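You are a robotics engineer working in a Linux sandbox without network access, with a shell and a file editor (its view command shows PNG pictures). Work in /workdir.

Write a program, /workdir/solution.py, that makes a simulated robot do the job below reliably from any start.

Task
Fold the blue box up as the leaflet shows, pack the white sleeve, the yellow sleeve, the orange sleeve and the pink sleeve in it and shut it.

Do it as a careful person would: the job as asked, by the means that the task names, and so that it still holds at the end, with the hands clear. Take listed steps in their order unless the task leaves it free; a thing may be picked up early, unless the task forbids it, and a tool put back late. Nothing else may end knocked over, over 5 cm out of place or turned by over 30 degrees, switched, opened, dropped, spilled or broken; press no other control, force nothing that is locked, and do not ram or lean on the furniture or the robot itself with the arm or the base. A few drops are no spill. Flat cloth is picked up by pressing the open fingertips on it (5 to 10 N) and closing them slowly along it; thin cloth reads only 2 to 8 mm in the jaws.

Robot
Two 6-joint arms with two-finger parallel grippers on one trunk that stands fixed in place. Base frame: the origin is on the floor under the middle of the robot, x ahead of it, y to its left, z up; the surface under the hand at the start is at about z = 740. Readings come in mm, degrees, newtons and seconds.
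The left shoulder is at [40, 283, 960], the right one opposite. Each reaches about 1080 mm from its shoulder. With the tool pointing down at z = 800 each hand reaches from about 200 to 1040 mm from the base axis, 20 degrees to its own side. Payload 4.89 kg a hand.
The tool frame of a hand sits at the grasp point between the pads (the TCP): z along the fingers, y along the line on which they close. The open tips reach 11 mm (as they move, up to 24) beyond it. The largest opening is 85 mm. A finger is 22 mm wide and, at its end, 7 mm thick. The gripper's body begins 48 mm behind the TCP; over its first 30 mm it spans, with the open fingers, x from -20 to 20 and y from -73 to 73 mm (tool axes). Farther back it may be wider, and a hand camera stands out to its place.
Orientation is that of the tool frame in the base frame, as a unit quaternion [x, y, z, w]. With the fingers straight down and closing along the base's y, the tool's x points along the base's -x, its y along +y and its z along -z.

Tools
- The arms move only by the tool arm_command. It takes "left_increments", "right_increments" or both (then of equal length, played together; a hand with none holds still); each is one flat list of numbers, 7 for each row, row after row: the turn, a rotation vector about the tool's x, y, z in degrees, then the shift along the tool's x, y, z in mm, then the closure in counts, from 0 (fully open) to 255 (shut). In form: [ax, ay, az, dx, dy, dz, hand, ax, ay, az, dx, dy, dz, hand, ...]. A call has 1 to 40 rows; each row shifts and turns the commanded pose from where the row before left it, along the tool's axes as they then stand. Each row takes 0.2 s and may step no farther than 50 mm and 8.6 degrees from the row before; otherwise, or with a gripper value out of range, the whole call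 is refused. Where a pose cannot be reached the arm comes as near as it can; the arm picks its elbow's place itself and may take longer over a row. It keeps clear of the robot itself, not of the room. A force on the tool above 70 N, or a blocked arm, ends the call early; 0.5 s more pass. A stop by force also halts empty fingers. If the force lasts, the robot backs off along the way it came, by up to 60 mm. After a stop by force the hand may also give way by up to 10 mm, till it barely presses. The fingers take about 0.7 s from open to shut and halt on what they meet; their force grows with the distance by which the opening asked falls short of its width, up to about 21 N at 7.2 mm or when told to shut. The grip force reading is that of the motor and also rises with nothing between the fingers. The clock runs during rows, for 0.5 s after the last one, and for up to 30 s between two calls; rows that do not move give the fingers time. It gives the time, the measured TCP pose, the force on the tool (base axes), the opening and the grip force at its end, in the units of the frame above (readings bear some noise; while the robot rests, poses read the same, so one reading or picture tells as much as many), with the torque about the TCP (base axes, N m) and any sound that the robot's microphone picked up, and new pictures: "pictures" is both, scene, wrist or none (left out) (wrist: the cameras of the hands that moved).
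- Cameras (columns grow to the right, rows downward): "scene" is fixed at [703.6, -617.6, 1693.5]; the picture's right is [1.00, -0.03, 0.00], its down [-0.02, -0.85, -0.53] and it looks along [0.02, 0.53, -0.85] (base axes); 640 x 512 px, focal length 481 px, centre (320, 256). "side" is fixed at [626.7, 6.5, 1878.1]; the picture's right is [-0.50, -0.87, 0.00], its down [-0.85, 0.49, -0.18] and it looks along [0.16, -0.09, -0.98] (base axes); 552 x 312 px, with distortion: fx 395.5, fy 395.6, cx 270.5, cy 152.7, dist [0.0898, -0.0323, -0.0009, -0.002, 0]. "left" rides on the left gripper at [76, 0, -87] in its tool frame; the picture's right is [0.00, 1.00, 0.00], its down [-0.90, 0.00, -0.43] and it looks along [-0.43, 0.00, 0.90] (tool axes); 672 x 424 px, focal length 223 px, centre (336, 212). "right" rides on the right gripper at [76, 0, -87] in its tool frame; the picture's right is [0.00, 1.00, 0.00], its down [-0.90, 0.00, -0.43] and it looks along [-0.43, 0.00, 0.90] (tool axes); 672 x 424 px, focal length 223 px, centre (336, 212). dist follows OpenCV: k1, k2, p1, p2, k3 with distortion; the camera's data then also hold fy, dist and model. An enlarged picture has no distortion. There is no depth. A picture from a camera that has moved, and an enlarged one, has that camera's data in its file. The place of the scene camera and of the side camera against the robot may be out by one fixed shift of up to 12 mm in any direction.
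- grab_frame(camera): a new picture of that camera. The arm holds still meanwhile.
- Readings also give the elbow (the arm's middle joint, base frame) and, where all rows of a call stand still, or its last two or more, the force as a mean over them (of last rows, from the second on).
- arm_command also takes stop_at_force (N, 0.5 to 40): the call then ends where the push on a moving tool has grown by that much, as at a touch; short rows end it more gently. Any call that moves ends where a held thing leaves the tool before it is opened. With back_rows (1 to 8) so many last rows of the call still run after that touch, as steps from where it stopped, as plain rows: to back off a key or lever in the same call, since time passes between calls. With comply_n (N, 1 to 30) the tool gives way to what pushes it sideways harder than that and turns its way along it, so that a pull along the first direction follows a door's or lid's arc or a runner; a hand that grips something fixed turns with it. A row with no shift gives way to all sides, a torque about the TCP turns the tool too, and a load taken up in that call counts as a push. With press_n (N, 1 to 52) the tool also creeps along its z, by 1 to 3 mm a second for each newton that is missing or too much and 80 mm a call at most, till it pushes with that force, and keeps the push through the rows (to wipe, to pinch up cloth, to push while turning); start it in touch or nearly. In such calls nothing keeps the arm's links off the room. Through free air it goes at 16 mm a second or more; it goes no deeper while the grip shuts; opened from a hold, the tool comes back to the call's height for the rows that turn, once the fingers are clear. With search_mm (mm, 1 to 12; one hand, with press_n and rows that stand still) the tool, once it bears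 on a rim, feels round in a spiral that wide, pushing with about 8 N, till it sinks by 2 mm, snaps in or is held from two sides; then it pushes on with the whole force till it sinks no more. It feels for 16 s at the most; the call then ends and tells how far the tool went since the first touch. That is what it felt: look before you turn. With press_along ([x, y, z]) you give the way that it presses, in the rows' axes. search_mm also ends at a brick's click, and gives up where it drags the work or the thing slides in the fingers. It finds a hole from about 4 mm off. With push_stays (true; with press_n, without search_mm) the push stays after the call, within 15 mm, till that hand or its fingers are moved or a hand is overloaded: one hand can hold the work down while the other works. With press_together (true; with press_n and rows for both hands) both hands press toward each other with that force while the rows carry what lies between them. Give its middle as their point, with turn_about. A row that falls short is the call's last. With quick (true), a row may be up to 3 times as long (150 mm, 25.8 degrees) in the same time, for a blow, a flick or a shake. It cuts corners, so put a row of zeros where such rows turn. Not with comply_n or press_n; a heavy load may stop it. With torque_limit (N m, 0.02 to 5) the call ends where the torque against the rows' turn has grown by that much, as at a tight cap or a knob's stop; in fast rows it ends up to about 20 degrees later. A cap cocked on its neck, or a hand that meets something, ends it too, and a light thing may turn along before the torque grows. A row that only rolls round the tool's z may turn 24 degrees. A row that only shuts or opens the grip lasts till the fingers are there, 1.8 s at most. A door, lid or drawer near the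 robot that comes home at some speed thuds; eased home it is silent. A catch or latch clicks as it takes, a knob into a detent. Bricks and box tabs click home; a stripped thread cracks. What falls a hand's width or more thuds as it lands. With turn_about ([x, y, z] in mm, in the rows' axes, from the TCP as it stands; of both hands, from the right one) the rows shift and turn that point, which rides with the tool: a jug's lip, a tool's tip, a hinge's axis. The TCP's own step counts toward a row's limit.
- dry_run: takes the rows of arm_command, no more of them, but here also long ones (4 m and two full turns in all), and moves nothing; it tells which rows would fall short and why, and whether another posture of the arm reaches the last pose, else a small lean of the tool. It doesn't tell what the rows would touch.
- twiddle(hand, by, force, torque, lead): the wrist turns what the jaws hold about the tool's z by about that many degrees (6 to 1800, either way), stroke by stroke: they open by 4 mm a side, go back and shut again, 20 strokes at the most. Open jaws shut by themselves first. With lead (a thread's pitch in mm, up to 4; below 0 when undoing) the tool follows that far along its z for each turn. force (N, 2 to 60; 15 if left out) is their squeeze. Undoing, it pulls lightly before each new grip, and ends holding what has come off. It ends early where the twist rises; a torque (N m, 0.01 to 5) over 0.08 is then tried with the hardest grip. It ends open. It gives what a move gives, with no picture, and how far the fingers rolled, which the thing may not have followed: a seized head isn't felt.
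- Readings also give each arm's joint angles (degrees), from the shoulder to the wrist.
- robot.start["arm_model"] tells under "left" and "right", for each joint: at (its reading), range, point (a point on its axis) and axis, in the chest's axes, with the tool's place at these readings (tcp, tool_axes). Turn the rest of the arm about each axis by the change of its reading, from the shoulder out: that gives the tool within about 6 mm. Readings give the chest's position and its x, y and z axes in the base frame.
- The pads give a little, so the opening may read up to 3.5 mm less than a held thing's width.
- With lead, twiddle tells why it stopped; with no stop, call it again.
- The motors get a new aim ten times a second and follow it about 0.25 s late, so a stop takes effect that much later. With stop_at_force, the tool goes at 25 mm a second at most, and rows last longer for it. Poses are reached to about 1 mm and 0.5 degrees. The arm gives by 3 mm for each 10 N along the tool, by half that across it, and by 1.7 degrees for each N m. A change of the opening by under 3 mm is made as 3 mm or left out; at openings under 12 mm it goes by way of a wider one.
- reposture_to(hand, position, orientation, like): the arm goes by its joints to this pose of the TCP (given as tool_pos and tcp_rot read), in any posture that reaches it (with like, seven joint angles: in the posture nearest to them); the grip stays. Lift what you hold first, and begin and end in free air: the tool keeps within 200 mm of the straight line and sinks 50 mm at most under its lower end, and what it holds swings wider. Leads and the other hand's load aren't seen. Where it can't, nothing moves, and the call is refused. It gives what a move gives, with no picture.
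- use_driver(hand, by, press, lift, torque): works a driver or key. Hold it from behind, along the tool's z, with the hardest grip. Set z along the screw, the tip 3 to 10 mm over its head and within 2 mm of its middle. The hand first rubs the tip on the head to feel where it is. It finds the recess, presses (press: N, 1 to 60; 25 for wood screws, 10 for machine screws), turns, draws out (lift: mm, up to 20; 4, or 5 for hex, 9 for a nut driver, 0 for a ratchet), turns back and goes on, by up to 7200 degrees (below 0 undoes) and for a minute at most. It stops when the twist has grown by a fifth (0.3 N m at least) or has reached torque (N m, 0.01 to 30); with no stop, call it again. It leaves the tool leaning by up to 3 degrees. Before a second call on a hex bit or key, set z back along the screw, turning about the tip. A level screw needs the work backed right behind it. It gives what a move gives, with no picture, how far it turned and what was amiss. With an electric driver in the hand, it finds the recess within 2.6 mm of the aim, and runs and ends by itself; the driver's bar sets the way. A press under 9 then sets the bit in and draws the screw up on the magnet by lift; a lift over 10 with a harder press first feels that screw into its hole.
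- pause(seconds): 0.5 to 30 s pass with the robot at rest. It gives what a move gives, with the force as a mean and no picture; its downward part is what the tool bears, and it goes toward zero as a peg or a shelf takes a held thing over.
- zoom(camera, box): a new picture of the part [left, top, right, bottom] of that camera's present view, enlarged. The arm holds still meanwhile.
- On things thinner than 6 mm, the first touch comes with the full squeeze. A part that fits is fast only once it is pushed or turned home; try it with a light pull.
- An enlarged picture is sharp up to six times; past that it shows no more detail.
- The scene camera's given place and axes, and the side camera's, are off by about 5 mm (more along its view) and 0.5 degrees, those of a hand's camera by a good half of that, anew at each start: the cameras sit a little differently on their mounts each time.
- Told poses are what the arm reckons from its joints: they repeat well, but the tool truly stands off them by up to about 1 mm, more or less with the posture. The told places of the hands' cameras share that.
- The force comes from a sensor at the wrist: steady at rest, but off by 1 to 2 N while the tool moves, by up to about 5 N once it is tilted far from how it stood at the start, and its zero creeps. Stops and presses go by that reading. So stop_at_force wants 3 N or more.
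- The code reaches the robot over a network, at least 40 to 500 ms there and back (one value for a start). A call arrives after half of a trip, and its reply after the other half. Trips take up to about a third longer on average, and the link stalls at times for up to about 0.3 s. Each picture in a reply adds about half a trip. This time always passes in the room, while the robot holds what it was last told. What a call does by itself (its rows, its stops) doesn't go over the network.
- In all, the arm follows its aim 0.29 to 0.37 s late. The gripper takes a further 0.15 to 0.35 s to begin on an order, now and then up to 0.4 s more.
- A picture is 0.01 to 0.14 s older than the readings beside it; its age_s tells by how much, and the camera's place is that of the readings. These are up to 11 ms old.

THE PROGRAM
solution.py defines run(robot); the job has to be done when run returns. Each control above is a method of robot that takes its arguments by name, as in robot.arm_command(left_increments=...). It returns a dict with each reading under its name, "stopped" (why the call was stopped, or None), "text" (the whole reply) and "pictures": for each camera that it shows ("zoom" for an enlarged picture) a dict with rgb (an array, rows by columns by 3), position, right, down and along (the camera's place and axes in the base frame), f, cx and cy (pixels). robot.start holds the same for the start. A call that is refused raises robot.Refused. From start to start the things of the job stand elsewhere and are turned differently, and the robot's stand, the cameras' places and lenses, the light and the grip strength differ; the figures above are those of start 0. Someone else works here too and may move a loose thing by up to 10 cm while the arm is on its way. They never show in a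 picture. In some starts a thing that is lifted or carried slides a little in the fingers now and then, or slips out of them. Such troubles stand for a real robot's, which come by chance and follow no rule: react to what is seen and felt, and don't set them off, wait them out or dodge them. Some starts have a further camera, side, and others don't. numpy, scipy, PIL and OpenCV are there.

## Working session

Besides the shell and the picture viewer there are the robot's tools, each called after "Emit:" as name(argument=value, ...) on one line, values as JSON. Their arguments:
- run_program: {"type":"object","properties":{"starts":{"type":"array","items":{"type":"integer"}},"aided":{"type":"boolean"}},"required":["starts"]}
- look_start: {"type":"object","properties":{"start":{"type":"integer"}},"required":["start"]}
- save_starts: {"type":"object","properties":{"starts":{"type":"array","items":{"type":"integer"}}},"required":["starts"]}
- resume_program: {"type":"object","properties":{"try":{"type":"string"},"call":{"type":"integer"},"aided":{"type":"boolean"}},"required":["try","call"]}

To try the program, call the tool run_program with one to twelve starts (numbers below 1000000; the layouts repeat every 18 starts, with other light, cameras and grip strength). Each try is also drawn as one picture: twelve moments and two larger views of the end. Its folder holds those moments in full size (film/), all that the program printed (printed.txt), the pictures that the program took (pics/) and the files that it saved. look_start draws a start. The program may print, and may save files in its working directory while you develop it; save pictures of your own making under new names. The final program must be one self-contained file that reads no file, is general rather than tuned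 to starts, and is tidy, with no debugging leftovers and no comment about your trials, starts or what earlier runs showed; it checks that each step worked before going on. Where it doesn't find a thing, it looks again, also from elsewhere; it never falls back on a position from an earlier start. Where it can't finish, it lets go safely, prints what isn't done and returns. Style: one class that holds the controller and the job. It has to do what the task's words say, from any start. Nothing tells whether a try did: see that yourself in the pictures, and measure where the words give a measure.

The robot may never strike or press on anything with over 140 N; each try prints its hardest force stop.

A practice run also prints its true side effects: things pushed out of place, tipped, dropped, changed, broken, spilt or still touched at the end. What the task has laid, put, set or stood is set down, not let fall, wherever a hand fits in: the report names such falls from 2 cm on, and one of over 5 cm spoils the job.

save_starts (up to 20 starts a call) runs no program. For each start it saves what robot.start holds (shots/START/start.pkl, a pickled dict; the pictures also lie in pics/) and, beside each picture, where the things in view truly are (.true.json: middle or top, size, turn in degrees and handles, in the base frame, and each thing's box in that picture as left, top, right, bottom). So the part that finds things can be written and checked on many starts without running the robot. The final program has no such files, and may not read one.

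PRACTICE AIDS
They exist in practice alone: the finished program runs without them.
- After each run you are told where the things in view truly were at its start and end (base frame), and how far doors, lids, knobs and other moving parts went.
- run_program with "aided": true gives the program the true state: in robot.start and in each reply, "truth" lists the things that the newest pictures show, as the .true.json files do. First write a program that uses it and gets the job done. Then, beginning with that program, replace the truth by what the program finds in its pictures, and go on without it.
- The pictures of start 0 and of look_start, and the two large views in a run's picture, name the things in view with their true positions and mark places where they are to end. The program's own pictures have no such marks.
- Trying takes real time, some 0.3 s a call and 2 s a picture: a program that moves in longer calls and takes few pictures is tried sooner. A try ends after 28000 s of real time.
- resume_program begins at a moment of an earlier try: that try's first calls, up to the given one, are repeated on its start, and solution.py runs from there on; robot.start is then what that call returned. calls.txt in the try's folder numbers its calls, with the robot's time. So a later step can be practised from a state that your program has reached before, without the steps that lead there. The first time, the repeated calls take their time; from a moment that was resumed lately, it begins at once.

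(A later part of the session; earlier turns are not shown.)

Emit:
run_program(starts=[57,58,59,60,61,62,63,64,65,66,67,68], aided=false)

```text
start 57: the program ran to its end; ended at 1005 s after 504 calls; force stops 0; side effects: none; picture: runs/073_start57/film.png
truly, at the start (base frame, mm): blue box middle [682.0, -28.0, 741.0], turned -140.0 degrees; white sleeve middle [601.0, 242.0, 762.0], turned 55.0 degrees; blue box inside top [685.0, -31.0, 742.0], turned -140.0 degrees; yellow sleeve middle [661.0, 439.0, 762.0], turned 72.0 degrees; orange sleeve middle [590.0, -322.0, 762.0], turned -10.0 degrees; pink sleeve middle [627.0, -528.0, 762.0], turned -110.0 degrees; blue box left front ear middle [724.0, 149.0, 741.0], turned to -0.0 degrees (shut 90.0, open 0.0); blue box right lid wing middle [726.0, -281.0, 741.0], turned to 0.0 degrees (shut 90.0, open 0.0); blue box right back ear middle [639.0, -205.0, 741.0], turned to 0.0 degrees (shut 90.0, open 0.0); blue box front wall middle [612.0, 56.0, 741.0], turned to 0.0 degrees (shut 90.0, open 0.0); blue box left outer wall middle [792.0, 65.0, 741.0], turned to 0.0 degrees (shut 90.0, open 0.0); blue box left wall top middle [818.0, 87.0, 741.0], turned to 0.0 degrees (shut 90.0, open 0.0); blue box left inner wall middle [843.0, 108.0, 741.0], turned to 0.0 degrees (shut 90.0, open 0.0); blue box right inner wall middle [521.0, -164.0, 741.0], turned to 0.0 degrees (shut 90.0, open 0.0); blue box right wall top middle [546.0, -142.0, 741.0], turned to 0.0 degrees (shut 90.0, open 0.0); blue box lid middle [822.0, -195.0, 741.0], turned to 0.0 degrees (shut 90.0, open 0.0)
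truly, at the end (base frame, mm): blue box middle [626.0, -3.0, 741.0], turned -91.0 degrees; white sleeve middle [633.0, 35.0, 764.0], turned 0.0 degrees; blue box inside top [630.0, -3.0, 742.0], turned -91.0 degrees; yellow sleeve middle [636.0, 79.0, 764.0], turned 0.0 degrees; orange sleeve middle [634.0, -9.0, 764.0], turned 0.0 degrees; pink sleeve middle [635.0, -71.0, 764.0], turned 180.0 degrees; blue box right wall top middle [625.0, -115.0, 803.0], turned to 89.3 degrees (shut 90.0, open 0.0); blue box left wall top middle [627.0, 108.0, 803.0], turned to 88.0 degrees (shut 90.0, open 0.0); blue box right lid wing middle [621.0, -109.0, 778.0], turned to 89.0 degrees (shut 90.0, open 0.0); blue box left lid wing middle [623.0, 102.0, 778.0], turned to 89.0 degrees (shut 90.0, open 0.0); blue box right front ear middle [581.0, -114.0, 771.0], turned to 89.7 degrees (shut 90.0, open 0.0); blue box left front ear middle [584.0, 108.0, 771.0], turned to 89.7 degrees (shut 90.0, open 0.0); blue box right outer wall middle [625.0, -117.0, 772.0], turned to 89.6 degrees (shut 90.0, open 0.0); blue box left outer wall middle [627.0, 110.0, 772.0], turned to 89.6 degrees (shut 90.0, open 0.0); blue box right inner wall middle [625.0, -112.0, 772.0], turned to 90.0 degrees (shut 90.0, open 0.0); blue box left inner wall middle [627.0, 105.0, 773.0], turned to 91.4 degrees (shut 90.0, open 0.0)
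truly, parts that move: blue box left front ear turns from 90 (shut) to 0 (open) degrees: -0 at the start, -10.1 to 159.4 on the way, 89.7 at the end; blue box right lid wing turns from 90 (shut) to 0 (open) degrees: 0 at the start, 0 to 116.9 on the way, 89 at the end; blue box right back ear turns from 90 (shut) to 0 (open) degrees: 0 at the start, -6.6 to 155.8 on the way, 89.7 at the end; blue box front wall turns from 90 (shut) to 0 (open) degrees: 0 at the start, 0 to 143 on the way, 89.1 at the end; blue box left outer wall turns from 90 (shut) to 0 (open) degrees: 0 at the start, -0.1 to 90 on the way, 89.6 at the end; blue box left wall top turns from 90 (shut) to 0 (open) degrees: 0 at the start, -0.3 to 101.1 on the way, 88 at the end; blue box left inner wall turns from 90 (shut) to 0 (open) degrees: 0 at the start, -0.1 to 107.2 on the way, 91.4 at the end; blue box right inner wall turns from 90 (shut) to 0 (open) degrees: 0 at the start, -0.5 to 105.5 on the way, 90 at the end
Could not pack the pink sleeve: a move was stopped: stopped in row 4 (right hand): the held thing left the tool; the commanded pose is now the measured one.
Could not pack the pink sleeve: a move was stopped: stopped in row 4 (right hand): the held thing left the tool; the commanded pose is now the measured one.
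The box is folded, packed and shut.

start 58: the program ran to its end; ended at 869 s after 440 calls; force stops 0; side effects: none; picture: runs/073_start58/film.png
truly, at the start (base frame, mm): blue box middle [666.0, -45.0, 741.0], turned -60.0 degrees; white sleeve middle [790.0, 300.0, 762.0], turned -41.0 degrees; blue box inside top [670.0, -43.0, 742.0], turned -60.0 degrees; yellow sleeve middle [686.0, 461.0, 762.0], turned -94.0 degrees; orange sleeve middle [564.0, -333.0, 762.0], turned -139.0 degrees; pink sleeve middle [725.0, -434.0, 762.0], turned -94.0 degrees; blue box left back ear middle [686.0, 136.0, 741.0], turned to 0.0 degrees (shut 90.0, open 0.0); blue box left lid wing middle [793.0, 178.0, 741.0], turned to 0.0 degrees (shut 90.0, open 0.0); blue box left inner wall middle [560.0, 137.0, 741.0], turned to 0.0 degrees (shut 90.0, open 0.0); blue box left wall top middle [577.0, 108.0, 741.0], turned to 0.0 degrees (shut 90.0, open 0.0); blue box left outer wall middle [594.0, 80.0, 741.0], turned to 0.0 degrees (shut 90.0, open 0.0); blue box back wall middle [761.0, 10.0, 741.0], turned to -0.0 degrees (shut 90.0, open 0.0); blue box lid middle [855.0, 65.0, 741.0], turned to -0.0 degrees (shut 90.0, open 0.0); blue box right front ear middle [647.0, -226.0, 741.0], turned to -0.0 degrees (shut 90.0, open 0.0); blue box left front ear middle [499.0, 27.0, 741.0], turned to -0.0 degrees (shut 90.0, open 0.0); blue box right inner wall middle [772.0, -227.0, 741.0], turned to 0.0 degrees (shut 90.0, open 0.0)
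truly, at the end (base frame, mm): blue box middle [624.0, 1.0, 741.0], turned -90.0 degrees; white sleeve middle [632.0, 35.0, 764.0], turned 1.0 degrees; blue box inside top [628.0, 1.0, 742.0], turned -90.0 degrees; orange sleeve middle [629.0, -9.0, 764.0], turned -179.0 degrees; pink sleeve middle [632.0, -68.0, 764.0], turned -180.0 degrees; blue box right wall top middle [623.0, -110.0, 803.0], turned to 89.8 degrees (shut 90.0, open 0.0); blue box left wall top middle [624.0, 112.0, 803.0], turned to 88.3 degrees (shut 90.0, open 0.0); blue box right lid wing middle [619.0, -105.0, 779.0], turned to 89.0 degrees (shut 90.0, open 0.0); blue box left lid wing middle [620.0, 106.0, 779.0], turned to 89.0 degrees (shut 90.0, open 0.0); blue box right front ear middle [580.0, -110.0, 771.0], turned to 89.7 degrees (shut 90.0, open 0.0); blue box left front ear middle [580.0, 112.0, 771.0], turned to 89.7 degrees (shut 90.0, open 0.0); blue box right outer wall middle [623.0, -113.0, 772.0], turned to 89.6 degrees (shut 90.0, open 0.0); blue box left outer wall middle [624.0, 114.0, 772.0], turned to 89.6 degrees (shut 90.0, open 0.0); blue box right inner wall middle [623.0, -108.0, 772.0], turned to 89.6 degrees (shut 90.0, open 0.0); blue box left inner wall middle [624.0, 109.0, 773.0], turned to 91.1 degrees (shut 90.0, open 0.0); blue box right back ear middle [666.0, -110.0, 770.0], turned to 89.7 degrees (shut 90.0, open 0.0)
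truly, parts that move: blue box left back ear turns from 90 (shut) to 0 (open) degrees: 0 at the start, -6.5 to 159.8 on the way, 89.7 at the end; blue box left lid wing turns from 90 (shut) to 0 (open) degrees: 0 at the start, -0.4 to 116.8 on the way, 89 at the end; blue box left inner wall turns from 90 (shut) to 0 (open) degrees: 0 at the start, 0 to 106.4 on the way, 91.1 at the end; blue box left wall top turns from 90 (shut) to 0 (open) degrees: 0 at the start, -0.3 to 100.1 on the way, 88.3 at the end; blue box left outer wall turns from 90 (shut) to 0 (open) degrees: 0 at the start, -0.1 to 90 on the way, 89.6 at the end; blue box back wall turns from 90 (shut) to 0 (open) degrees: -0 at the start, -0 to 91.3 on the way, 91.2 at the end; blue box lid turns from 90 (shut) to 0 (open) degrees: -0 at the start, -27.5 to 88.9 on the way, 88.9 at the end; blue box right front ear turns from 90 (shut) to 0 (open) degrees: -0 at the start, -9.6 to 156.5 on the way, 89.7 at the end
The box is folded, packed and shut.

start 59: the program ran to its end; ended at 1017 s after 474 calls; force stops 0; side effects: none; picture: runs/073_start59/film.png
truly, at the start (base frame, mm): blue box middle [604.0, 97.0, 741.0], turned -142.0 degrees; white sleeve middle [547.0, 415.0, 762.0], turned -153.0 degrees; blue box inside top [607.0, 94.0, 742.0], turned -142.0 degrees; yellow sleeve middle [657.0, 568.0, 762.0], turned 117.0 degrees; orange sleeve middle [558.0, -235.0, 762.0], turned -13.0 degrees; pink sleeve middle [578.0, -366.0, 762.0], turned 175.0 degrees; blue box right lid wing middle [639.0, -157.0, 741.0], turned to 0.0 degrees (shut 90.0, open 0.0); blue box right back ear middle [555.0, -78.0, 741.0], turned to 0.0 degrees (shut 90.0, open 0.0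); blue box left front ear middle [654.0, 272.0, 741.0], turned to -0.0 degrees (shut 90.0, open 0.0); blue box lid middle [738.0, -75.0, 741.0], turned to 0.0 degrees (shut 90.0, open 0.0); blue box right inner wall middle [438.0, -32.0, 741.0], turned to 0.0 degrees (shut 90.0, open 0.0); blue box right wall top middle [464.0, -12.0, 741.0], turned to 0.0 degrees (shut 90.0, open 0.0); blue box right outer wall middle [490.0, 8.0, 741.0], turned to 0.0 degrees (shut 90.0, open 0.0); blue box back wall middle [671.0, 10.0, 741.0], turned to -0.0 degrees (shut 90.0, open 0.0); blue box tuck flap middle [803.0, -158.0, 741.0], turned to -0.0 degrees (shut 90.0, open 0.0); blue box left inner wall middle [771.0, 226.0, 741.0], turned to 0.0 degrees (shut 90.0, open 0.0)
truly, at the end (base frame, mm): blue box middle [625.0, 0.0, 741.0], turned -90.0 degrees; white sleeve middle [634.0, 38.0, 764.0], turned -180.0 degrees; blue box inside top [629.0, 0.0, 742.0], turned -90.0 degrees; yellow sleeve middle [635.0, 82.0, 764.0], turned -180.0 degrees; orange sleeve middle [633.0, -6.0, 764.0], turned 0.0 degrees; pink sleeve middle [633.0, -68.0, 764.0], turned -179.0 degrees; blue box left wall top middle [625.0, 111.0, 803.0], turned to 88.2 degrees (shut 90.0, open 0.0); blue box right wall top middle [624.0, -111.0, 803.0], turned to 88.9 degrees (shut 90.0, open 0.0); blue box left lid wing middle [620.0, 105.0, 779.0], turned to 89.0 degrees (shut 90.0, open 0.0); blue box right lid wing middle [620.0, -106.0, 779.0], turned to 89.0 degrees (shut 90.0, open 0.0); blue box left front ear middle [581.0, 111.0, 771.0], turned to 89.7 degrees (shut 90.0, open 0.0); blue box right front ear middle [581.0, -111.0, 771.0], turned to 89.7 degrees (shut 90.0, open 0.0); blue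 box left outer wall middle [625.0, 113.0, 772.0], turned to 89.6 degrees (shut 90.0, open 0.0); blue box right outer wall middle [624.0, -114.0, 772.0], turned to 89.6 degrees (shut 90.0, open 0.0); blue box left inner wall middle [625.0, 108.0, 773.0], turned to 91.2 degrees (shut 90.0, open 0.0); blue box right inner wall middle [624.0, -108.0, 773.0], turned to 90.5 degrees (shut 90.0, open 0.0)
truly, parts that move: blue box right lid wing turns from 90 (shut) to 0 (open) degrees: 0 at the start, -0.3 to 117.2 on the way, 89 at the end; blue box right back ear turns from 90 (shut) to 0 (open) degrees: 0 at the start, -6.7 to 155.9 on the way, 89.7 at the end; blue box left front ear turns from 90 (shut) to 0 (open) degrees: -0 at the start, -11.2 to 160 on the way, 89.7 at the end; blue box lid turns from 90 (shut) to 0 (open) degrees: 0 at the start, -27.3 to 88.6 on the way, 88.6 at the end; blue box right inner wall turns from 90 (shut) to 0 (open) degrees: 0 at the start, -0.1 to 108.2 on the way, 90.5 at the end; blue box right wall top turns from 90 (shut) to 0 (open) degrees: 0 at the start, -0.5 to 102.6 on the way, 88.9 at the end; blue box right outer wall turns from 90 (shut) to 0 (open) degrees: 0 at the start, 0 to 90.4 on the way, 89.6 at the end; blue box back wall turns from 90 (shut) to 0 (open) degrees: -0 at the start, -0 to 91.3 on the way, 91.2 at the end
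The box is folded, packed and shut.

start 60: the program ran to its end; ended at 1116 s after 475 calls; force stops 0; side effects: none; picture: runs/073_start60/film.png
truly, at the start (base frame, mm): blue box middle [715.0, 67.0, 741.0], turned -126.0 degrees; white sleeve middle [620.0, 363.0, 762.0], turned -121.0 degrees; blue box inside top [718.0, 64.0, 742.0], turned -126.0 degrees; yellow sleeve middle [776.0, 430.0, 762.0], turned 32.0 degrees; orange sleeve middle [783.0, -313.0, 762.0], turned 108.0 degrees; pink sleeve middle [647.0, -430.0, 762.0], turned -101.0 degrees; blue box right inner wall middle [591.0, -103.0, 741.0], turned to 0.0 degrees (shut 90.0, open 0.0); blue box right back ear middle [716.0, -115.0, 741.0], turned to 0.0 degrees (shut 90.0, open 0.0); blue box right wall top middle [610.0, -77.0, 741.0], turned to 0.0 degrees (shut 90.0, open 0.0); blue box left front ear middle [714.0, 249.0, 741.0], turned to -0.0 degrees (shut 90.0, open 0.0); blue box right outer wall middle [630.0, -50.0, 741.0], turned to 0.0 degrees (shut 90.0, open 0.0); blue box front wall middle [627.0, 131.0, 741.0], turned to 0.0 degrees (shut 90.0, open 0.0); blue box right lid wing middle [818.0, -168.0, 741.0], turned to 0.0 degrees (shut 90.0, open 0.0); blue box right front ear middle [541.0, 12.0, 741.0], turned to -0.0 degrees (shut 90.0, open 0.0); blue box back wall middle [804.0, 2.0, 741.0], turned to -0.0 degrees (shut 90.0, open 0.0); blue box left outer wall middle [800.0, 184.0, 741.0], turned to 0.0 degrees (shut 90.0, open 0.0)
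truly, at the end (base frame, mm): blue box middle [627.0, 1.0, 741.0], turned -90.0 degrees; white sleeve middle [635.0, 39.0, 764.0], turned -179.0 degrees; blue box inside top [631.0, 1.0, 742.0], turned -90.0 degrees; yellow sleeve middle [637.0, 83.0, 764.0], turned 1.0 degrees; orange sleeve middle [637.0, -5.0, 764.0], turned -179.0 degrees; pink sleeve middle [636.0, -66.0, 764.0], turned -179.0 degrees; blue box right wall top middle [627.0, -110.0, 803.0], turned to 87.9 degrees (shut 90.0, open 0.0); blue box left wall top middle [627.0, 112.0, 803.0], turned to 87.2 degrees (shut 90.0, open 0.0); blue box right lid wing middle [623.0, -104.0, 779.0], turned to 89.0 degrees (shut 90.0, open 0.0); blue box left lid wing middle [623.0, 107.0, 779.0], turned to 89.0 degrees (shut 90.0, open 0.0); blue box right front ear middle [584.0, -110.0, 771.0], turned to 89.7 degrees (shut 90.0, open 0.0); blue box left front ear middle [583.0, 112.0, 771.0], turned to 89.7 degrees (shut 90.0, open 0.0); blue box right outer wall middle [627.0, -112.0, 772.0], turned to 89.6 degrees (shut 90.0, open 0.0); blue box left outer wall middle [627.0, 115.0, 772.0], turned to 89.6 degrees (shut 90.0, open 0.0); blue box right inner wall middle [627.0, -107.0, 773.0], turned to 91.4 degrees (shut 90.0, open 0.0); blue box left inner wall middle [627.0, 110.0, 773.0], turned to 92.2 degrees (shut 90.0, open 0.0)
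truly, parts that move: blue box right inner wall turns from 90 (shut) to 0 (open) degrees: 0 at the start, -1.5 to 104.6 on the way, 91.4 at the end; blue box right back ear turns from 90 (shut) to 0 (open) degrees: 0 at the start, -7.1 to 157.2 on the way, 89.7 at the end; blue box right wall top turns from 90 (shut) to 0 (open) degrees: 0 at the start, -0.5 to 102.5 on the way, 87.9 at the end; blue box left front ear turns from 90 (shut) to 0 (open) degrees: -0 at the start, -12.3 to 159.1 on the way, 89.7 at the end; blue box right outer wall turns from 90 (shut) to 0 (open) degrees: 0 at the start, -0.1 to 91.6 on the way, 89.6 at the end; blue box front wall turns from 90 (shut) to 0 (open) degrees: 0 at the start, 0 to 144.1 on the way, 89.1 at the end; blue box right lid wing turns from 90 (shut) to 0 (open) degrees: 0 at the start, -0.2 to 116.9 on the way, 89 at the end; blue box right front ear turns from 90 (shut) to 0 (open) degrees: -0 at the start, -12.3 to 157.1 on the way, 89.7 at the end
The box is folded, packed and shut.

start 61: the program ran to its end; ended at 878 s after 439 calls; force stops 0; side effects: none; picture: runs/073_start61/film.png
truly, at the start (base frame, mm): blue box middle [707.0, 81.0, 741.0], turned -103.0 degrees; white sleeve middle [626.0, 460.0, 762.0], turned 96.0 degrees; blue box inside top [711.0, 80.0, 742.0], turned -103.0 degrees; yellow sleeve middle [771.0, 541.0, 762.0], turned -110.0 degrees; orange sleeve middle [690.0, -264.0, 762.0], turned 149.0 degrees; pink sleeve middle [633.0, -399.0, 762.0], turned -166.0 degrees; blue box right front ear middle [568.0, -37.0, 741.0], turned to -0.0 degrees (shut 90.0, open 0.0); blue box right inner wall middle [659.0, -124.0, 741.0], turned to 0.0 degrees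 (shut 90.0, open 0.0); blue box right wall top middle [666.0, -92.0, 741.0], turned to 0.0 degrees (shut 90.0, open 0.0); blue box right outer wall middle [674.0, -60.0, 741.0], turned to 0.0 degrees (shut 90.0, open 0.0); blue box left front ear middle [635.0, 248.0, 741.0], turned to -0.0 degrees (shut 90.0, open 0.0); blue box right back ear middle [779.0, -86.0, 741.0], turned to 0.0 degrees (shut 90.0, open 0.0); blue box front wall middle [600.0, 106.0, 741.0], turned to 0.0 degrees (shut 90.0, open 0.0); blue box left inner wall middle [755.0, 286.0, 741.0], turned to 0.0 degrees (shut 90.0, open 0.0); blue box left wall top middle [747.0, 254.0, 741.0], turned to 0.0 degrees (shut 90.0, open 0.0); blue box left outer wall middle [740.0, 222.0, 741.0], turned to 0.0 degrees (shut 90.0, open 0.0)
truly, at the end (base frame, mm): blue box middle [628.0, -3.0, 741.0], turned -89.0 degrees; white sleeve middle [637.0, 32.0, 764.0], turned -179.0 degrees; blue box inside top [632.0, -3.0, 742.0], turned -89.0 degrees; yellow sleeve middle [635.0, 77.0, 764.0], turned -179.0 degrees; orange sleeve middle [638.0, -12.0, 764.0], turned -179.0 degrees; pink sleeve middle [638.0, -71.0, 764.0], turned -178.0 degrees; blue box right wall top middle [630.0, -114.0, 803.0], turned to 89.4 degrees (shut 90.0, open 0.0); blue box left wall top middle [625.0, 109.0, 803.0], turned to 87.5 degrees (shut 90.0, open 0.0); blue box right lid wing middle [626.0, -108.0, 779.0], turned to 89.0 degrees (shut 90.0, open 0.0); blue box left lid wing middle [621.0, 103.0, 779.0], turned to 89.0 degrees (shut 90.0, open 0.0); blue box right front ear middle [587.0, -115.0, 771.0], turned to 89.7 degrees (shut 90.0, open 0.0); blue box left front ear middle [582.0, 107.0, 771.0], turned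 to 89.7 degrees (shut 90.0, open 0.0); blue box right outer wall middle [631.0, -116.0, 772.0], turned to 89.6 degrees (shut 90.0, open 0.0); blue box left outer wall middle [625.0, 111.0, 772.0], turned to 89.6 degrees (shut 90.0, open 0.0); blue box right inner wall middle [630.0, -111.0, 772.0], turned to 89.9 degrees (shut 90.0, open 0.0); blue box left inner wall middle [625.0, 106.0, 773.0], turned to 91.8 degrees (shut 90.0, open 0.0)
truly, parts that move: blue box right front ear turns from 90 (shut) to 0 (open) degrees: -0 at the start, -10 to 157.4 on the way, 89.7 at the end; blue box right inner wall turns from 90 (shut) to 0 (open) degrees: 0 at the start, -1.1 to 106.5 on the way, 89.9 at the end; blue box right wall top turns from 90 (shut) to 0 (open) degrees: 0 at the start, -0.5 to 103 on the way, 89.4 at the end; blue box right outer wall turns from 90 (shut) to 0 (open) degrees: 0 at the start, 0 to 90.6 on the way, 89.6 at the end; blue box left front ear turns from 90 (shut) to 0 (open) degrees: -0 at the start, -10 to 159.4 on the way, 89.7 at the end; blue box right back ear turns from 90 (shut) to 0 (open) degrees: 0 at the start, -6.7 to 155.8 on the way, 89.7 at the end; blue box front wall turns from 90 (shut) to 0 (open) degrees: 0 at the start, 0 to 142.9 on the way, 89.1 at the end; blue box left inner wall turns from 90 (shut) to 0 (open) degrees: 0 at the start, -0.7 to 108.9 on the way, 91.8 at the end
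The box is folded, packed and shut.

start 62: the program ran to its end; ended at 871 s after 451 calls; force stops 0; side effects: none; picture: runs/073_start62/film.png
truly, at the start (base frame, mm): blue box middle [671.0, 0.0, 741.0], turned -87.0 degrees; white sleeve middle [679.0, 360.0, 762.0], turned -13.0 degrees; blue box inside top [675.0, 0.0, 742.0], turned -87.0 degrees; yellow sleeve middle [693.0, 509.0, 762.0], turned 131.0 degrees; orange sleeve middle [642.0, -288.0, 763.0], turned -95.0 degrees; pink sleeve middle [668.0, -463.0, 762.0], turned 145.0 degrees; blue box right inner wall middle [681.0, -210.0, 741.0], turned to -0.0 degrees (shut 90.0, open 0.0); blue box right wall top middle [679.0, -177.0, 741.0], turned to -0.0 degrees (shut 90.0, open 0.0); blue box left inner wall middle [661.0, 211.0, 741.0], turned to 0.0 degrees (shut 90.0, open 0.0); blue box left wall top middle [663.0, 178.0, 741.0], turned to 0.0 degrees (shut 90.0, open 0.0); blue box right outer wall middle [678.0, -144.0, 741.0], turned to 0.0 degrees (shut 90.0, open 0.0); blue box right back ear middle [786.0, -141.0, 741.0], turned to 0.0 degrees (shut 90.0, open 0.0); blue box left outer wall middle [664.0, 145.0, 741.0], turned to 0.0 degrees (shut 90.0, open 0.0); blue box left front ear middle [556.0, 142.0, 741.0], turned to -0.0 degrees (shut 90.0, open 0.0); blue box right front ear middle [570.0, -151.0, 741.0], turned to 0.0 degrees (shut 90.0, open 0.0); blue box left back ear middle [772.0, 152.0, 741.0], turned to 0.0 degrees (shut 90.0, open 0.0)
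truly, at the end (base frame, mm): blue box middle [625.0, -2.0, 741.0], turned -90.0 degrees; white sleeve middle [634.0, 32.0, 764.0], turned 0.0 degrees; blue box inside top [629.0, -2.0, 742.0], turned -90.0 degrees; yellow sleeve middle [635.0, 76.0, 764.0], turned -180.0 degrees; orange sleeve middle [632.0, -12.0, 764.0], turned -180.0 degrees; pink sleeve middle [634.0, -71.0, 764.0], turned -179.0 degrees; blue box left wall top middle [624.0, 109.0, 803.0], turned to 87.5 degrees (shut 90.0, open 0.0); blue box right wall top middle [625.0, -113.0, 803.0], turned to 87.4 degrees (shut 90.0, open 0.0); blue box left lid wing middle [620.0, 103.0, 779.0], turned to 89.0 degrees (shut 90.0, open 0.0); blue box right lid wing middle [621.0, -107.0, 779.0], turned to 89.0 degrees (shut 90.0, open 0.0); blue box left front ear middle [581.0, 109.0, 771.0], turned to 89.7 degrees (shut 90.0, open 0.0); blue box right front ear middle [582.0, -113.0, 771.0], turned to 89.7 degrees (shut 90.0, open 0.0); blue box left outer wall middle [624.0, 112.0, 772.0], turned to 89.6 degrees (shut 90.0, open 0.0); blue box right outer wall middle [625.0, -115.0, 772.0], turned to 89.6 degrees (shut 90.0, open 0.0); blue box left inner wall middle [624.0, 106.0, 773.0], turned to 91.8 degrees (shut 90.0, open 0.0); blue box right inner wall middle [625.0, -110.0, 773.0], turned to 91.9 degrees (shut 90.0, open 0.0)
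truly, parts that move: blue box right inner wall turns from 90 (shut) to 0 (open) degrees: -0 at the start, -0 to 107.1 on the way, 91.9 at the end; blue box right wall top turns from 90 (shut) to 0 (open) degrees: -0 at the start, -0.3 to 100.7 on the way, 87.4 at the end; blue box left inner wall turns from 90 (shut) to 0 (open) degrees: 0 at the start, -0.4 to 106.8 on the way, 91.8 at the end; blue box left wall top turns from 90 (shut) to 0 (open) degrees: 0 at the start, -0.3 to 100.3 on the way, 87.5 at the end; blue box right outer wall turns from 90 (shut) to 0 (open) degrees: 0 at the start, 0 to 90.3 on the way, 89.6 at the end; blue box right back ear turns from 90 (shut) to 0 (open) degrees: 0 at the start, -7.1 to 155.2 on the way, 89.7 at the end; blue box left outer wall turns from 90 (shut) to 0 (open) degrees: 0 at the start, 0 to 89.8 on the way, 89.6 at the end; blue box left front ear turns from 90 (shut) to 0 (open) degrees: -0 at the start, -8.7 to 159.8 on the way, 89.7 at the end
Could not pack the yellow sleeve: a move was stopped: stopped in row 3 (left hand): the held thing left the tool; the commanded pose is now the measured one.
The box is folded, packed and shut.

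start 63: the program ran to its end; ended at 947 s after 487 calls; force stops 0; side effects: none; picture: runs/073_start63/film.png
truly, at the start (base frame, mm): blue box middle [679.0, 78.0, 741.0], turned -73.0 degrees; white sleeve middle [864.0, 447.0, 762.0], turned -123.0 degrees; blue box inside top [683.0, 79.0, 742.0], turned -73.0 degrees; yellow sleeve middle [688.0, 434.0, 762.0], turned -12.0 degrees; orange sleeve middle [734.0, -260.0, 762.0], turned -132.0 degrees; pink sleeve middle [576.0, -350.0, 762.0], turned -8.0 degrees; blue box left front ear middle [533.0, 188.0, 741.0], turned to -0.0 degrees (shut 90.0, open 0.0); blue box left wall top middle [628.0, 249.0, 741.0], turned to 0.0 degrees (shut 90.0, open 0.0); blue box left inner wall middle [619.0, 280.0, 741.0], turned to 0.0 degrees (shut 90.0, open 0.0); blue box left outer wall middle [638.0, 217.0, 741.0], turned to 0.0 degrees (shut 90.0, open 0.0); blue box right front ear middle [618.0, -93.0, 741.0], turned to -0.0 degrees (shut 90.0, open 0.0); blue box right inner wall middle [739.0, -124.0, 741.0], turned to 0.0 degrees (shut 90.0, open 0.0); blue box right wall top middle [730.0, -92.0, 741.0], turned to 0.0 degrees (shut 90.0, open 0.0); blue box left back ear middle [740.0, 250.0, 741.0], turned to 0.0 degrees (shut 90.0, open 0.0); blue box front wall middle [574.0, 47.0, 741.0], turned to 0.0 degrees (shut 90.0, open 0.0); blue box right outer wall middle [720.0, -60.0, 741.0], turned to 0.0 degrees (shut 90.0, open 0.0)
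truly, at the end (base frame, mm): blue box middle [617.0, 7.0, 741.0], turned -90.0 degrees; white sleeve middle [628.0, 43.0, 764.0], turned -180.0 degrees; blue box inside top [621.0, 7.0, 742.0], turned -90.0 degrees; yellow sleeve middle [628.0, 87.0, 764.0], turned 0.0 degrees; orange sleeve middle [628.0, -1.0, 764.0], turned -180.0 degrees; pink sleeve middle [627.0, -62.0, 764.0], turned 0.0 degrees; blue box left wall top middle [618.0, 119.0, 803.0], turned to 89.2 degrees (shut 90.0, open 0.0); blue box right wall top middle [617.0, -104.0, 803.0], turned to 90.7 degrees (shut 90.0, open 0.0); blue box left lid wing middle [614.0, 113.0, 778.0], turned to 89.0 degrees (shut 90.0, open 0.0); blue box left front ear middle [575.0, 119.0, 771.0], turned to 89.7 degrees (shut 90.0, open 0.0); blue box left outer wall middle [618.0, 121.0, 772.0], turned to 89.6 degrees (shut 90.0, open 0.0); blue box left inner wall middle [618.0, 116.0, 773.0], turned to 90.2 degrees (shut 90.0, open 0.0); blue box right lid wing middle [613.0, -98.0, 778.0], turned to 89.0 degrees (shut 90.0, open 0.0); blue box right front ear middle [574.0, -104.0, 771.0], turned to 89.7 degrees (shut 90.0, open 0.0); blue box right outer wall middle [617.0, -106.0, 772.0], turned to 89.6 degrees (shut 90.0, open 0.0); blue box right inner wall middle [617.0, -101.0, 772.0], turned to 88.7 degrees (shut 90.0, open 0.0)
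truly, parts that move: blue box left front ear turns from 90 (shut) to 0 (open) degrees: -0 at the start, -8.8 to 159.3 on the way, 89.7 at the end; blue box left wall top turns from 90 (shut) to 0 (open) degrees: 0 at the start, -0.3 to 100.7 on the way, 89.2 at the end; blue box left inner wall turns from 90 (shut) to 0 (open) degrees: 0 at the start, -0.6 to 103.2 on the way, 90.2 at the end; blue box left outer wall turns from 90 (shut) to 0 (open) degrees: 0 at the start, 0 to 90.4 on the way, 89.6 at the end; blue box right front ear turns from 90 (shut) to 0 (open) degrees: -0 at the start, -8.8 to 157.2 on the way, 89.7 at the end; blue box right inner wall turns from 90 (shut) to 0 (open) degrees: 0 at the start, -0.4 to 107 on the way, 88.7 at the end; blue box right wall top turns from 90 (shut) to 0 (open) degrees: 0 at the start, -0.4 to 102.9 on the way, 90.7 at the end; blue box left back ear turns from 90 (shut) to 0 (open) degrees: 0 at the start, -6.9 to 158.7 on the way, 89.7 at the end
Could not shut the box: the crease lid stands at 83 degrees.
The box is folded, packed and shut.

start 64: the program ran to its end; ended at 1021 s after 485 calls; force stops 0; side effects: none; picture: runs/073_start64/film.png
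truly, at the start (base frame, mm): blue box middle [656.0, -57.0, 741.0], turned -142.0 degrees; white sleeve middle [620.0, 231.0, 762.0], turned 56.0 degrees; blue box inside top [659.0, -60.0, 742.0], turned -142.0 degrees; yellow sleeve middle [562.0, 367.0, 762.0], turned 153.0 degrees; orange sleeve middle [525.0, -336.0, 762.0], turned -60.0 degrees; pink sleeve middle [640.0, -444.0, 762.0], turned 178.0 degrees; blue box right back ear middle [606.0, -232.0, 741.0], turned to 0.0 degrees (shut 90.0, open 0.0); blue box right lid wing middle [690.0, -311.0, 741.0], turned to 0.0 degrees (shut 90.0, open 0.0); blue box right inner wall middle [489.0, -185.0, 741.0], turned to 0.0 degrees (shut 90.0, open 0.0); blue box right wall top middle [516.0, -165.0, 741.0], turned to 0.0 degrees (shut 90.0, open 0.0); blue box left front ear middle [707.0, 118.0, 741.0], turned to -0.0 degrees (shut 90.0, open 0.0); blue box right outer wall middle [542.0, -145.0, 741.0], turned to 0.0 degrees (shut 90.0, open 0.0); blue box front wall middle [590.0, 30.0, 741.0], turned to 0.0 degrees (shut 90.0, open 0.0); blue box lid middle [789.0, -230.0, 741.0], turned to 0.0 degrees (shut 90.0, open 0.0); blue box back wall middle [723.0, -144.0, 741.0], turned to -0.0 degrees (shut 90.0, open 0.0); blue box left outer wall middle [771.0, 31.0, 741.0], turned to 0.0 degrees (shut 90.0, open 0.0)
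truly, at the end (base frame, mm): blue box middle [629.0, 0.0, 741.0], turned -90.0 degrees; white sleeve middle [636.0, 38.0, 764.0], turned 1.0 degrees; blue box inside top [633.0, 0.0, 742.0], turned -90.0 degrees; yellow sleeve middle [637.0, 82.0, 764.0], turned -179.0 degrees; orange sleeve middle [637.0, -6.0, 764.0], turned 1.0 degrees; pink sleeve middle [637.0, -68.0, 764.0], turned -179.0 degrees; blue box left wall top middle [628.0, 112.0, 803.0], turned to 86.6 degrees (shut 90.0, open 0.0); blue box right wall top middle [629.0, -111.0, 803.0], turned to 89.8 degrees (shut 90.0, open 0.0); blue box left lid wing middle [625.0, 106.0, 778.0], turned to 89.0 degrees (shut 90.0, open 0.0); blue box right lid wing middle [625.0, -105.0, 778.0], turned to 89.0 degrees (shut 90.0, open 0.0); blue box left front ear middle [585.0, 111.0, 771.0], turned to 89.7 degrees (shut 90.0, open 0.0); blue box right front ear middle [586.0, -111.0, 771.0], turned to 89.7 degrees (shut 90.0, open 0.0); blue box left outer wall middle [628.0, 114.0, 772.0], turned to 89.6 degrees (shut 90.0, open 0.0); blue box right outer wall middle [629.0, -113.0, 772.0], turned to 89.6 degrees (shut 90.0, open 0.0); blue box left inner wall middle [628.0, 109.0, 773.0], turned to 92.7 degrees (shut 90.0, open 0.0); blue box right inner wall middle [629.0, -108.0, 772.0], turned to 89.5 degrees (shut 90.0, open 0.0)
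truly, parts that move: blue box right back ear turns from 90 (shut) to 0 (open) degrees: 0 at the start, -6.9 to 156.8 on the way, 89.7 at the end; blue box right lid wing turns from 90 (shut) to 0 (open) degrees: 0 at the start, 0 to 116.8 on the way, 89 at the end; blue box right inner wall turns from 90 (shut) to 0 (open) degrees: 0 at the start, -0.6 to 107 on the way, 89.5 at the end; blue box right wall top turns from 90 (shut) to 0 (open) degrees: 0 at the start, -0.5 to 102.9 on the way, 89.8 at the end; blue box left front ear turns from 90 (shut) to 0 (open) degrees: -0 at the start, -8.7 to 159.8 on the way, 89.7 at the end; blue box right outer wall turns from 90 (shut) to 0 (open) degrees: 0 at the start, -0.1 to 90.4 on the way, 89.6 at the end; blue box front wall turns from 90 (shut) to 0 (open) degrees: 0 at the start, 0 to 142.3 on the way, 89.1 at the end; blue box lid turns from 90 (shut) to 0 (open) degrees: 0 at the start, -27 to 89.5 on the way, 89.5 at the end
The box is folded, packed and shut.

start 65: the program ran to its end; ended at 919 s after 463 calls; force stops 0; side effects: none; picture: runs/073_start65/film.png
truly, at the start (base frame, mm): blue box middle [599.0, -117.0, 741.0], turned -67.0 degrees; white sleeve middle [745.0, 211.0, 762.0], turned -31.0 degrees; blue box inside top [603.0, -115.0, 742.0], turned -67.0 degrees; yellow sleeve middle [546.0, 318.0, 762.0], turned 101.0 degrees; orange sleeve middle [839.0, -427.0, 762.0], turned 90.0 degrees; pink sleeve middle [620.0, -539.0, 762.0], turned 35.0 degrees; blue box right front ear middle [556.0, -294.0, 741.0], turned to -0.0 degrees (shut 90.0, open 0.0); blue box left inner wall middle [517.0, 77.0, 741.0], turned to 0.0 degrees (shut 90.0, open 0.0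); blue box left back ear middle [642.0, 60.0, 741.0], turned to 0.0 degrees (shut 90.0, open 0.0); blue box left wall top middle [530.0, 47.0, 741.0], turned to 0.0 degrees (shut 90.0, open 0.0); blue box front wall middle [498.0, -159.0, 741.0], turned to 0.0 degrees (shut 90.0, open 0.0); blue box right outer wall middle [655.0, -250.0, 741.0], turned to 0.0 degrees (shut 90.0, open 0.0); blue box right wall top middle [668.0, -281.0, 741.0], turned to 0.0 degrees (shut 90.0, open 0.0); blue box left outer wall middle [543.0, 16.0, 741.0], turned to 0.0 degrees (shut 90.0, open 0.0); blue box right inner wall middle [681.0, -311.0, 741.0], turned to 0.0 degrees (shut 90.0, open 0.0); blue box left lid wing middle [753.0, 88.0, 741.0], turned to 0.0 degrees (shut 90.0, open 0.0)
truly, at the end (base frame, mm): blue box middle [626.0, -4.0, 741.0], turned -89.0 degrees; white sleeve middle [634.0, 34.0, 764.0], turned 1.0 degrees; blue box inside top [630.0, -4.0, 742.0], turned -89.0 degrees; yellow sleeve middle [635.0, 78.0, 764.0], turned -179.0 degrees; orange sleeve middle [634.0, -10.0, 764.0], turned 1.0 degrees; pink sleeve middle [633.0, -73.0, 764.0], turned 1.0 degrees; blue box right wall top middle [627.0, -115.0, 803.0], turned to 88.8 degrees (shut 90.0, open 0.0); blue box left wall top middle [625.0, 107.0, 803.0], turned to 89.2 degrees (shut 90.0, open 0.0); blue box right lid wing middle [623.0, -109.0, 779.0], turned to 89.0 degrees (shut 90.0, open 0.0); blue box left lid wing middle [621.0, 101.0, 779.0], turned to 89.0 degrees (shut 90.0, open 0.0); blue box right front ear middle [584.0, -115.0, 771.0], turned to 89.7 degrees (shut 90.0, open 0.0); blue box left front ear middle [582.0, 107.0, 771.0], turned to 89.7 degrees (shut 90.0, open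 0.0); blue box right outer wall middle [627.0, -117.0, 772.0], turned to 89.6 degrees (shut 90.0, open 0.0); blue box left outer wall middle [625.0, 110.0, 772.0], turned to 89.6 degrees (shut 90.0, open 0.0); blue box right inner wall middle [627.0, -112.0, 773.0], turned to 90.5 degrees (shut 90.0, open 0.0); blue box left inner wall middle [625.0, 104.0, 773.0], turned to 90.2 degrees (shut 90.0, open 0.0)
truly, parts that move: blue box right front ear turns from 90 (shut) to 0 (open) degrees: -0 at the start, -11.9 to 155.4 on the way, 89.7 at the end; blue box left inner wall turns from 90 (shut) to 0 (open) degrees: 0 at the start, -0.7 to 104.9 on the way, 90.2 at the end; blue box left back ear turns from 90 (shut) to 0 (open) degrees: 0 at the start, -6.9 to 160.6 on the way, 89.7 at the end; blue box left wall top turns from 90 (shut) to 0 (open) degrees: 0 at the start, -0.3 to 101.2 on the way, 89.2 at the end; blue box front wall turns from 90 (shut) to 0 (open) degrees: 0 at the start, 0 to 143.9 on the way, 89.2 at the end; blue box right outer wall turns from 90 (shut) to 0 (open) degrees: 0 at the start, -0.1 to 90.4 on the way, 89.6 at the end; blue box right wall top turns from 90 (shut) to 0 (open) degrees: 0 at the start, -0.3 to 102.8 on the way, 88.8 at the end; blue box left outer wall turns from 90 (shut) to 0 (open) degrees: 0 at the start, 0 to 90.1 on the way, 89.6 at the end
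The box is folded, packed and shut.

start 66: the program ran to its end; ended at 922 s after 471 calls; force stops 0; side effects: none; picture: runs/073_start66/film.png
truly, at the start (base frame, mm): blue box middle [593.0, -77.0, 741.0], turned -94.0 degrees; white sleeve middle [578.0, 262.0, 762.0], turned 146.0 degrees; blue box inside top [597.0, -77.0, 742.0], turned -94.0 degrees; yellow sleeve middle [616.0, 400.0, 762.0], turned 50.0 degrees; orange sleeve middle [591.0, -369.0, 762.0], turned -10.0 degrees; pink sleeve middle [614.0, -510.0, 762.0], turned 166.0 degrees; blue box right inner wall middle [579.0, -287.0, 741.0], turned to 0.0 degrees (shut 90.0, open 0.0); blue box right wall top middle [581.0, -254.0, 741.0], turned to 0.0 degrees (shut 90.0, open 0.0); blue box right outer wall middle [583.0, -221.0, 741.0], turned to 0.0 degrees (shut 90.0, open 0.0); blue box right front ear middle [475.0, -216.0, 741.0], turned to 0.0 degrees (shut 90.0, open 0.0); blue box right back ear middle [691.0, -230.0, 741.0], turned to 0.0 degrees (shut 90.0, open 0.0); blue box left inner wall middle [607.0, 133.0, 741.0], turned to 0.0 degrees (shut 90.0, open 0.0); blue box left wall top middle [605.0, 101.0, 741.0], turned to 0.0 degrees (shut 90.0, open 0.0); blue box left front ear middle [495.0, 77.0, 741.0], turned to -0.0 degrees (shut 90.0, open 0.0); blue box left outer wall middle [603.0, 67.0, 741.0], turned to 0.0 degrees (shut 90.0, open 0.0); blue box right lid wing middle [806.0, -220.0, 741.0], turned to 0.0 degrees (shut 90.0, open 0.0)
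truly, at the end (base frame, mm): blue box middle [627.0, -4.0, 741.0], turned -90.0 degrees; white sleeve middle [637.0, 34.0, 764.0], turned -180.0 degrees; blue box inside top [631.0, -4.0, 742.0], turned -90.0 degrees; yellow sleeve middle [638.0, 78.0, 764.0], turned 0.0 degrees; pink sleeve middle [637.0, -74.0, 764.0], turned -179.0 degrees; blue box left wall top middle [627.0, 107.0, 803.0], turned to 88.2 degrees (shut 90.0, open 0.0); blue box right wall top middle [628.0, -116.0, 803.0], turned to 89.5 degrees (shut 90.0, open 0.0); blue box left lid wing middle [624.0, 101.0, 778.0], turned to 89.0 degrees (shut 90.0, open 0.0); blue box right lid wing middle [624.0, -110.0, 778.0], turned to 89.0 degrees (shut 90.0, open 0.0); blue box left front ear middle [584.0, 107.0, 771.0], turned to 89.7 degrees (shut 90.0, open 0.0); blue box right front ear middle [584.0, -116.0, 771.0], turned to 89.7 degrees (shut 90.0, open 0.0); blue box left outer wall middle [627.0, 109.0, 772.0], turned to 89.6 degrees (shut 90.0, open 0.0); blue box right outer wall middle [628.0, -118.0, 772.0], turned to 89.6 degrees (shut 90.0, open 0.0); blue box left inner wall middle [627.0, 104.0, 773.0], turned to 91.1 degrees (shut 90.0, open 0.0); blue box right inner wall middle [628.0, -113.0, 772.0], turned to 89.8 degrees (shut 90.0, open 0.0); blue box left back ear middle [669.0, 107.0, 770.0], turned to 89.7 degrees (shut 90.0, open 0.0)
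truly, parts that move: blue box right inner wall turns from 90 (shut) to 0 (open) degrees: 0 at the start, -0.6 to 105.6 on the way, 89.8 at the end; blue box right wall top turns from 90 (shut) to 0 (open) degrees: 0 at the start, -0.3 to 102.9 on the way, 89.5 at the end; blue box right outer wall turns from 90 (shut) to 0 (open) degrees: 0 at the start, 0 to 90.3 on the way, 89.6 at the end; blue box right front ear turns from 90 (shut) to 0 (open) degrees: 0 at the start, -10.1 to 155.4 on the way, 89.7 at the end; blue box right back ear turns from 90 (shut) to 0 (open) degrees: 0 at the start, -7.3 to 156.4 on the way, 89.7 at the end; blue box left inner wall turns from 90 (shut) to 0 (open) degrees: 0 at the start, -1.5 to 107.6 on the way, 91.1 at the end; blue box left wall top turns from 90 (shut) to 0 (open) degrees: 0 at the start, -0.2 to 101.5 on the way, 88.2 at the end; blue box left front ear turns from 90 (shut) to 0 (open) degrees: -0 at the start, -10.1 to 159.7 on the way, 89.7 at the end
The box is folded, packed and shut.

start 67: the program ran to its end; ended at 941 s after 464 calls; force stops 0; side effects: none; picture: runs/073_start67/film.png
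truly, at the start (base frame, mm): blue box middle [654.0, -51.0, 741.0], turned -90.0 degrees; white sleeve middle [690.0, 271.0, 762.0], turned -16.0 degrees; blue box inside top [658.0, -51.0, 742.0], turned -90.0 degrees; yellow sleeve middle [832.0, 389.0, 762.0], turned -39.0 degrees; orange sleeve middle [627.0, -344.0, 762.0], turned -8.0 degrees; pink sleeve middle [670.0, -542.0, 762.0], turned -53.0 degrees; blue box right front ear middle [547.0, -199.0, 741.0], turned to -0.0 degrees (shut 90.0, open 0.0); blue box right inner wall middle [655.0, -262.0, 741.0], turned to 0.0 degrees (shut 90.0, open 0.0); blue box right wall top middle [655.0, -229.0, 741.0], turned to 0.0 degrees (shut 90.0, open 0.0); blue box right outer wall middle [655.0, -196.0, 741.0], turned to 0.0 degrees (shut 90.0, open 0.0); blue box left inner wall middle [653.0, 159.0, 741.0], turned to 0.0 degrees (shut 90.0, open 0.0); blue box left wall top middle [653.0, 126.0, 741.0], turned to 0.0 degrees (shut 90.0, open 0.0); blue box right back ear middle [763.0, -197.0, 741.0], turned to 0.0 degrees (shut 90.0, open 0.0); blue box left outer wall middle [653.0, 93.0, 741.0], turned to 0.0 degrees (shut 90.0, open 0.0); blue box front wall middle [545.0, -52.0, 741.0], turned to 0.0 degrees (shut 90.0, open 0.0); blue box left back ear middle [761.0, 96.0, 741.0], turned to 0.0 degrees (shut 90.0, open 0.0)
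truly, at the end (base frame, mm): blue box middle [625.0, 0.0, 741.0], turned -90.0 degrees; white sleeve middle [635.0, 38.0, 764.0], turned 0.0 degrees; blue box inside top [629.0, 0.0, 742.0], turned -90.0 degrees; yellow sleeve middle [635.0, 82.0, 764.0], turned 0.0 degrees; orange sleeve middle [634.0, -6.0, 764.0], turned 0.0 degrees; pink sleeve middle [634.0, -68.0, 764.0], turned 1.0 degrees; blue box left wall top middle [625.0, 111.0, 803.0], turned to 87.2 degrees (shut 90.0, open 0.0); blue box right wall top middle [625.0, -111.0, 803.0], turned to 88.2 degrees (shut 90.0, open 0.0); blue box left lid wing middle [621.0, 105.0, 778.0], turned to 89.0 degrees (shut 90.0, open 0.0); blue box right lid wing middle [621.0, -105.0, 778.0], turned to 89.0 degrees (shut 90.0, open 0.0); blue box left front ear middle [581.0, 111.0, 771.0], turned to 89.7 degrees (shut 90.0, open 0.0); blue box left outer wall middle [625.0, 113.0, 772.0], turned to 89.6 degrees (shut 90.0, open 0.0); blue box right outer wall middle [625.0, -114.0, 772.0], turned to 89.6 degrees (shut 90.0, open 0.0); blue box left inner wall middle [625.0, 108.0, 773.0], turned to 92.1 degrees (shut 90.0, open 0.0); blue box right inner wall middle [625.0, -108.0, 773.0], turned to 91.1 degrees (shut 90.0, open 0.0); blue box left back ear middle [667.0, 111.0, 770.0], turned to 89.7 degrees (shut 90.0, open 0.0)
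truly, parts that move: blue box right front ear turns from 90 (shut) to 0 (open) degrees: -0 at the start, -11.1 to 156.8 on the way, 89.7 at the end; blue box right inner wall turns from 90 (shut) to 0 (open) degrees: 0 at the start, -0.3 to 107.4 on the way, 91.1 at the end; blue box right wall top turns from 90 (shut) to 0 (open) degrees: 0 at the start, -0.4 to 103 on the way, 88.2 at the end; blue box right outer wall turns from 90 (shut) to 0 (open) degrees: 0 at the start, 0 to 90.4 on the way, 89.6 at the end; blue box left inner wall turns from 90 (shut) to 0 (open) degrees: 0 at the start, -0.9 to 107.6 on the way, 92.1 at the end; blue box left wall top turns from 90 (shut) to 0 (open) degrees: 0 at the start, -0.3 to 101.5 on the way, 87.2 at the end; blue box right back ear turns from 90 (shut) to 0 (open) degrees: 0 at the start, -7 to 155.8 on the way, 89.7 at the end; blue box left outer wall turns from 90 (shut) to 0 (open) degrees: 0 at the start, 0 to 90 on the way, 89.6 at the end
The box is folded, packed and shut.

start 68: the program ran to its end; ended at 988 s after 457 calls; force stops 0; side effects: none; picture: runs/073_start68/film.png
truly, at the start (base frame, mm): blue box middle [587.0, -99.0, 741.0], turned -63.0 degrees; white sleeve middle [670.0, 238.0, 762.0], turned 2.0 degrees; blue box inside top [590.0, -97.0, 742.0], turned -63.0 degrees; yellow sleeve middle [552.0, 376.0, 762.0], turned -15.0 degrees; orange sleeve middle [554.0, -431.0, 762.0], turned -6.0 degrees; pink sleeve middle [580.0, -545.0, 762.0], turned -14.0 degrees; blue box left back ear middle [617.0, 81.0, 741.0], turned to 0.0 degrees (shut 90.0, open 0.0); blue box right front ear middle [557.0, -279.0, 741.0], turned to -0.0 degrees (shut 90.0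, open 0.0); blue box right inner wall middle [682.0, -287.0, 741.0], turned to 0.0 degrees (shut 90.0, open 0.0); blue box left lid wing middle [726.0, 116.0, 741.0], turned to 0.0 degrees (shut 90.0, open 0.0); blue box right wall top middle [667.0, -258.0, 741.0], turned to 0.0 degrees (shut 90.0, open 0.0); blue box right outer wall middle [652.0, -228.0, 741.0], turned to 0.0 degrees (shut 90.0, open 0.0); blue box left inner wall middle [491.0, 89.0, 741.0], turned to 0.0 degrees (shut 90.0, open 0.0); blue box left wall top middle [506.0, 60.0, 741.0], turned to 0.0 degrees (shut 90.0, open 0.0); blue box left outer wall middle [521.0, 30.0, 741.0], turned to 0.0 degrees (shut 90.0, open 0.0); blue box right back ear middle [749.0, -181.0, 741.0], turned to 0.0 degrees (shut 90.0, open 0.0)
truly, at the end (base frame, mm): blue box middle [626.0, 0.0, 741.0], turned -90.0 degrees; white sleeve middle [633.0, 35.0, 764.0], turned 0.0 degrees; blue box inside top [630.0, 0.0, 742.0], turned -90.0 degrees; yellow sleeve middle [636.0, 79.0, 764.0], turned 0.0 degrees; pink sleeve middle [634.0, -69.0, 764.0], turned 1.0 degrees; blue box right wall top middle [626.0, -111.0, 803.0], turned to 86.7 degrees (shut 90.0, open 0.0); blue box left wall top middle [626.0, 111.0, 803.0], turned to 88.7 degrees (shut 90.0, open 0.0); blue box right lid wing middle [622.0, -105.0, 777.0], turned to 89.1 degrees (shut 90.0, open 0.0); blue box left lid wing middle [622.0, 106.0, 777.0], turned to 89.1 degrees (shut 90.0, open 0.0); blue box right front ear middle [582.0, -111.0, 771.0], turned to 89.7 degrees (shut 90.0, open 0.0); blue box left front ear middle [583.0, 111.0, 771.0], turned to 89.7 degrees (shut 90.0, open 0.0); blue box right outer wall middle [626.0, -113.0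, 772.0], turned to 89.6 degrees (shut 90.0, open 0.0); blue box left outer wall middle [626.0, 114.0, 772.0], turned to 89.6 degrees (shut 90.0, open 0.0); blue box right inner wall middle [626.0, -108.0, 773.0], turned to 92.6 degrees (shut 90.0, open 0.0); blue box left inner wall middle [626.0, 109.0, 773.0], turned to 90.7 degrees (shut 90.0, open 0.0); blue box left back ear middle [668.0, 111.0, 770.0], turned to 89.7 degrees (shut 90.0, open 0.0)
truly, parts that move: blue box left back ear turns from 90 (shut) to 0 (open) degrees: 0 at the start, -6.8 to 159.5 on the way, 89.7 at the end; blue box right front ear turns from 90 (shut) to 0 (open) degrees: -0 at the start, -10.7 to 156.5 on the way, 89.7 at the end; blue box right inner wall turns from 90 (shut) to 0 (open) degrees: 0 at the start, -0.3 to 108.7 on the way, 92.6 at the end; blue box left lid wing turns from 90 (shut) to 0 (open) degrees: 0 at the start, -0.5 to 117 on the way, 89.1 at the end; blue box right wall top turns from 90 (shut) to 0 (open) degrees: 0 at the start, -0.3 to 100.6 on the way, 86.7 at the end; blue box right outer wall turns from 90 (shut) to 0 (open) degrees: 0 at the start, -0.1 to 90.3 on the way, 89.6 at the end; blue box left inner wall turns from 90 (shut) to 0 (open) degrees: 0 at the start, -0.2 to 105.6 on the way, 90.7 at the end; blue box left wall top turns from 90 (shut) to 0 (open) degrees: 0 at the start, -0.3 to 101.3 on the way, 88.7 at the end
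Could not pack the yellow sleeve: a move was stopped: stopped in row 4 (left hand): the held thing left the tool; the commanded pose is now the measured one.
The box is folded, packed and shut.
```

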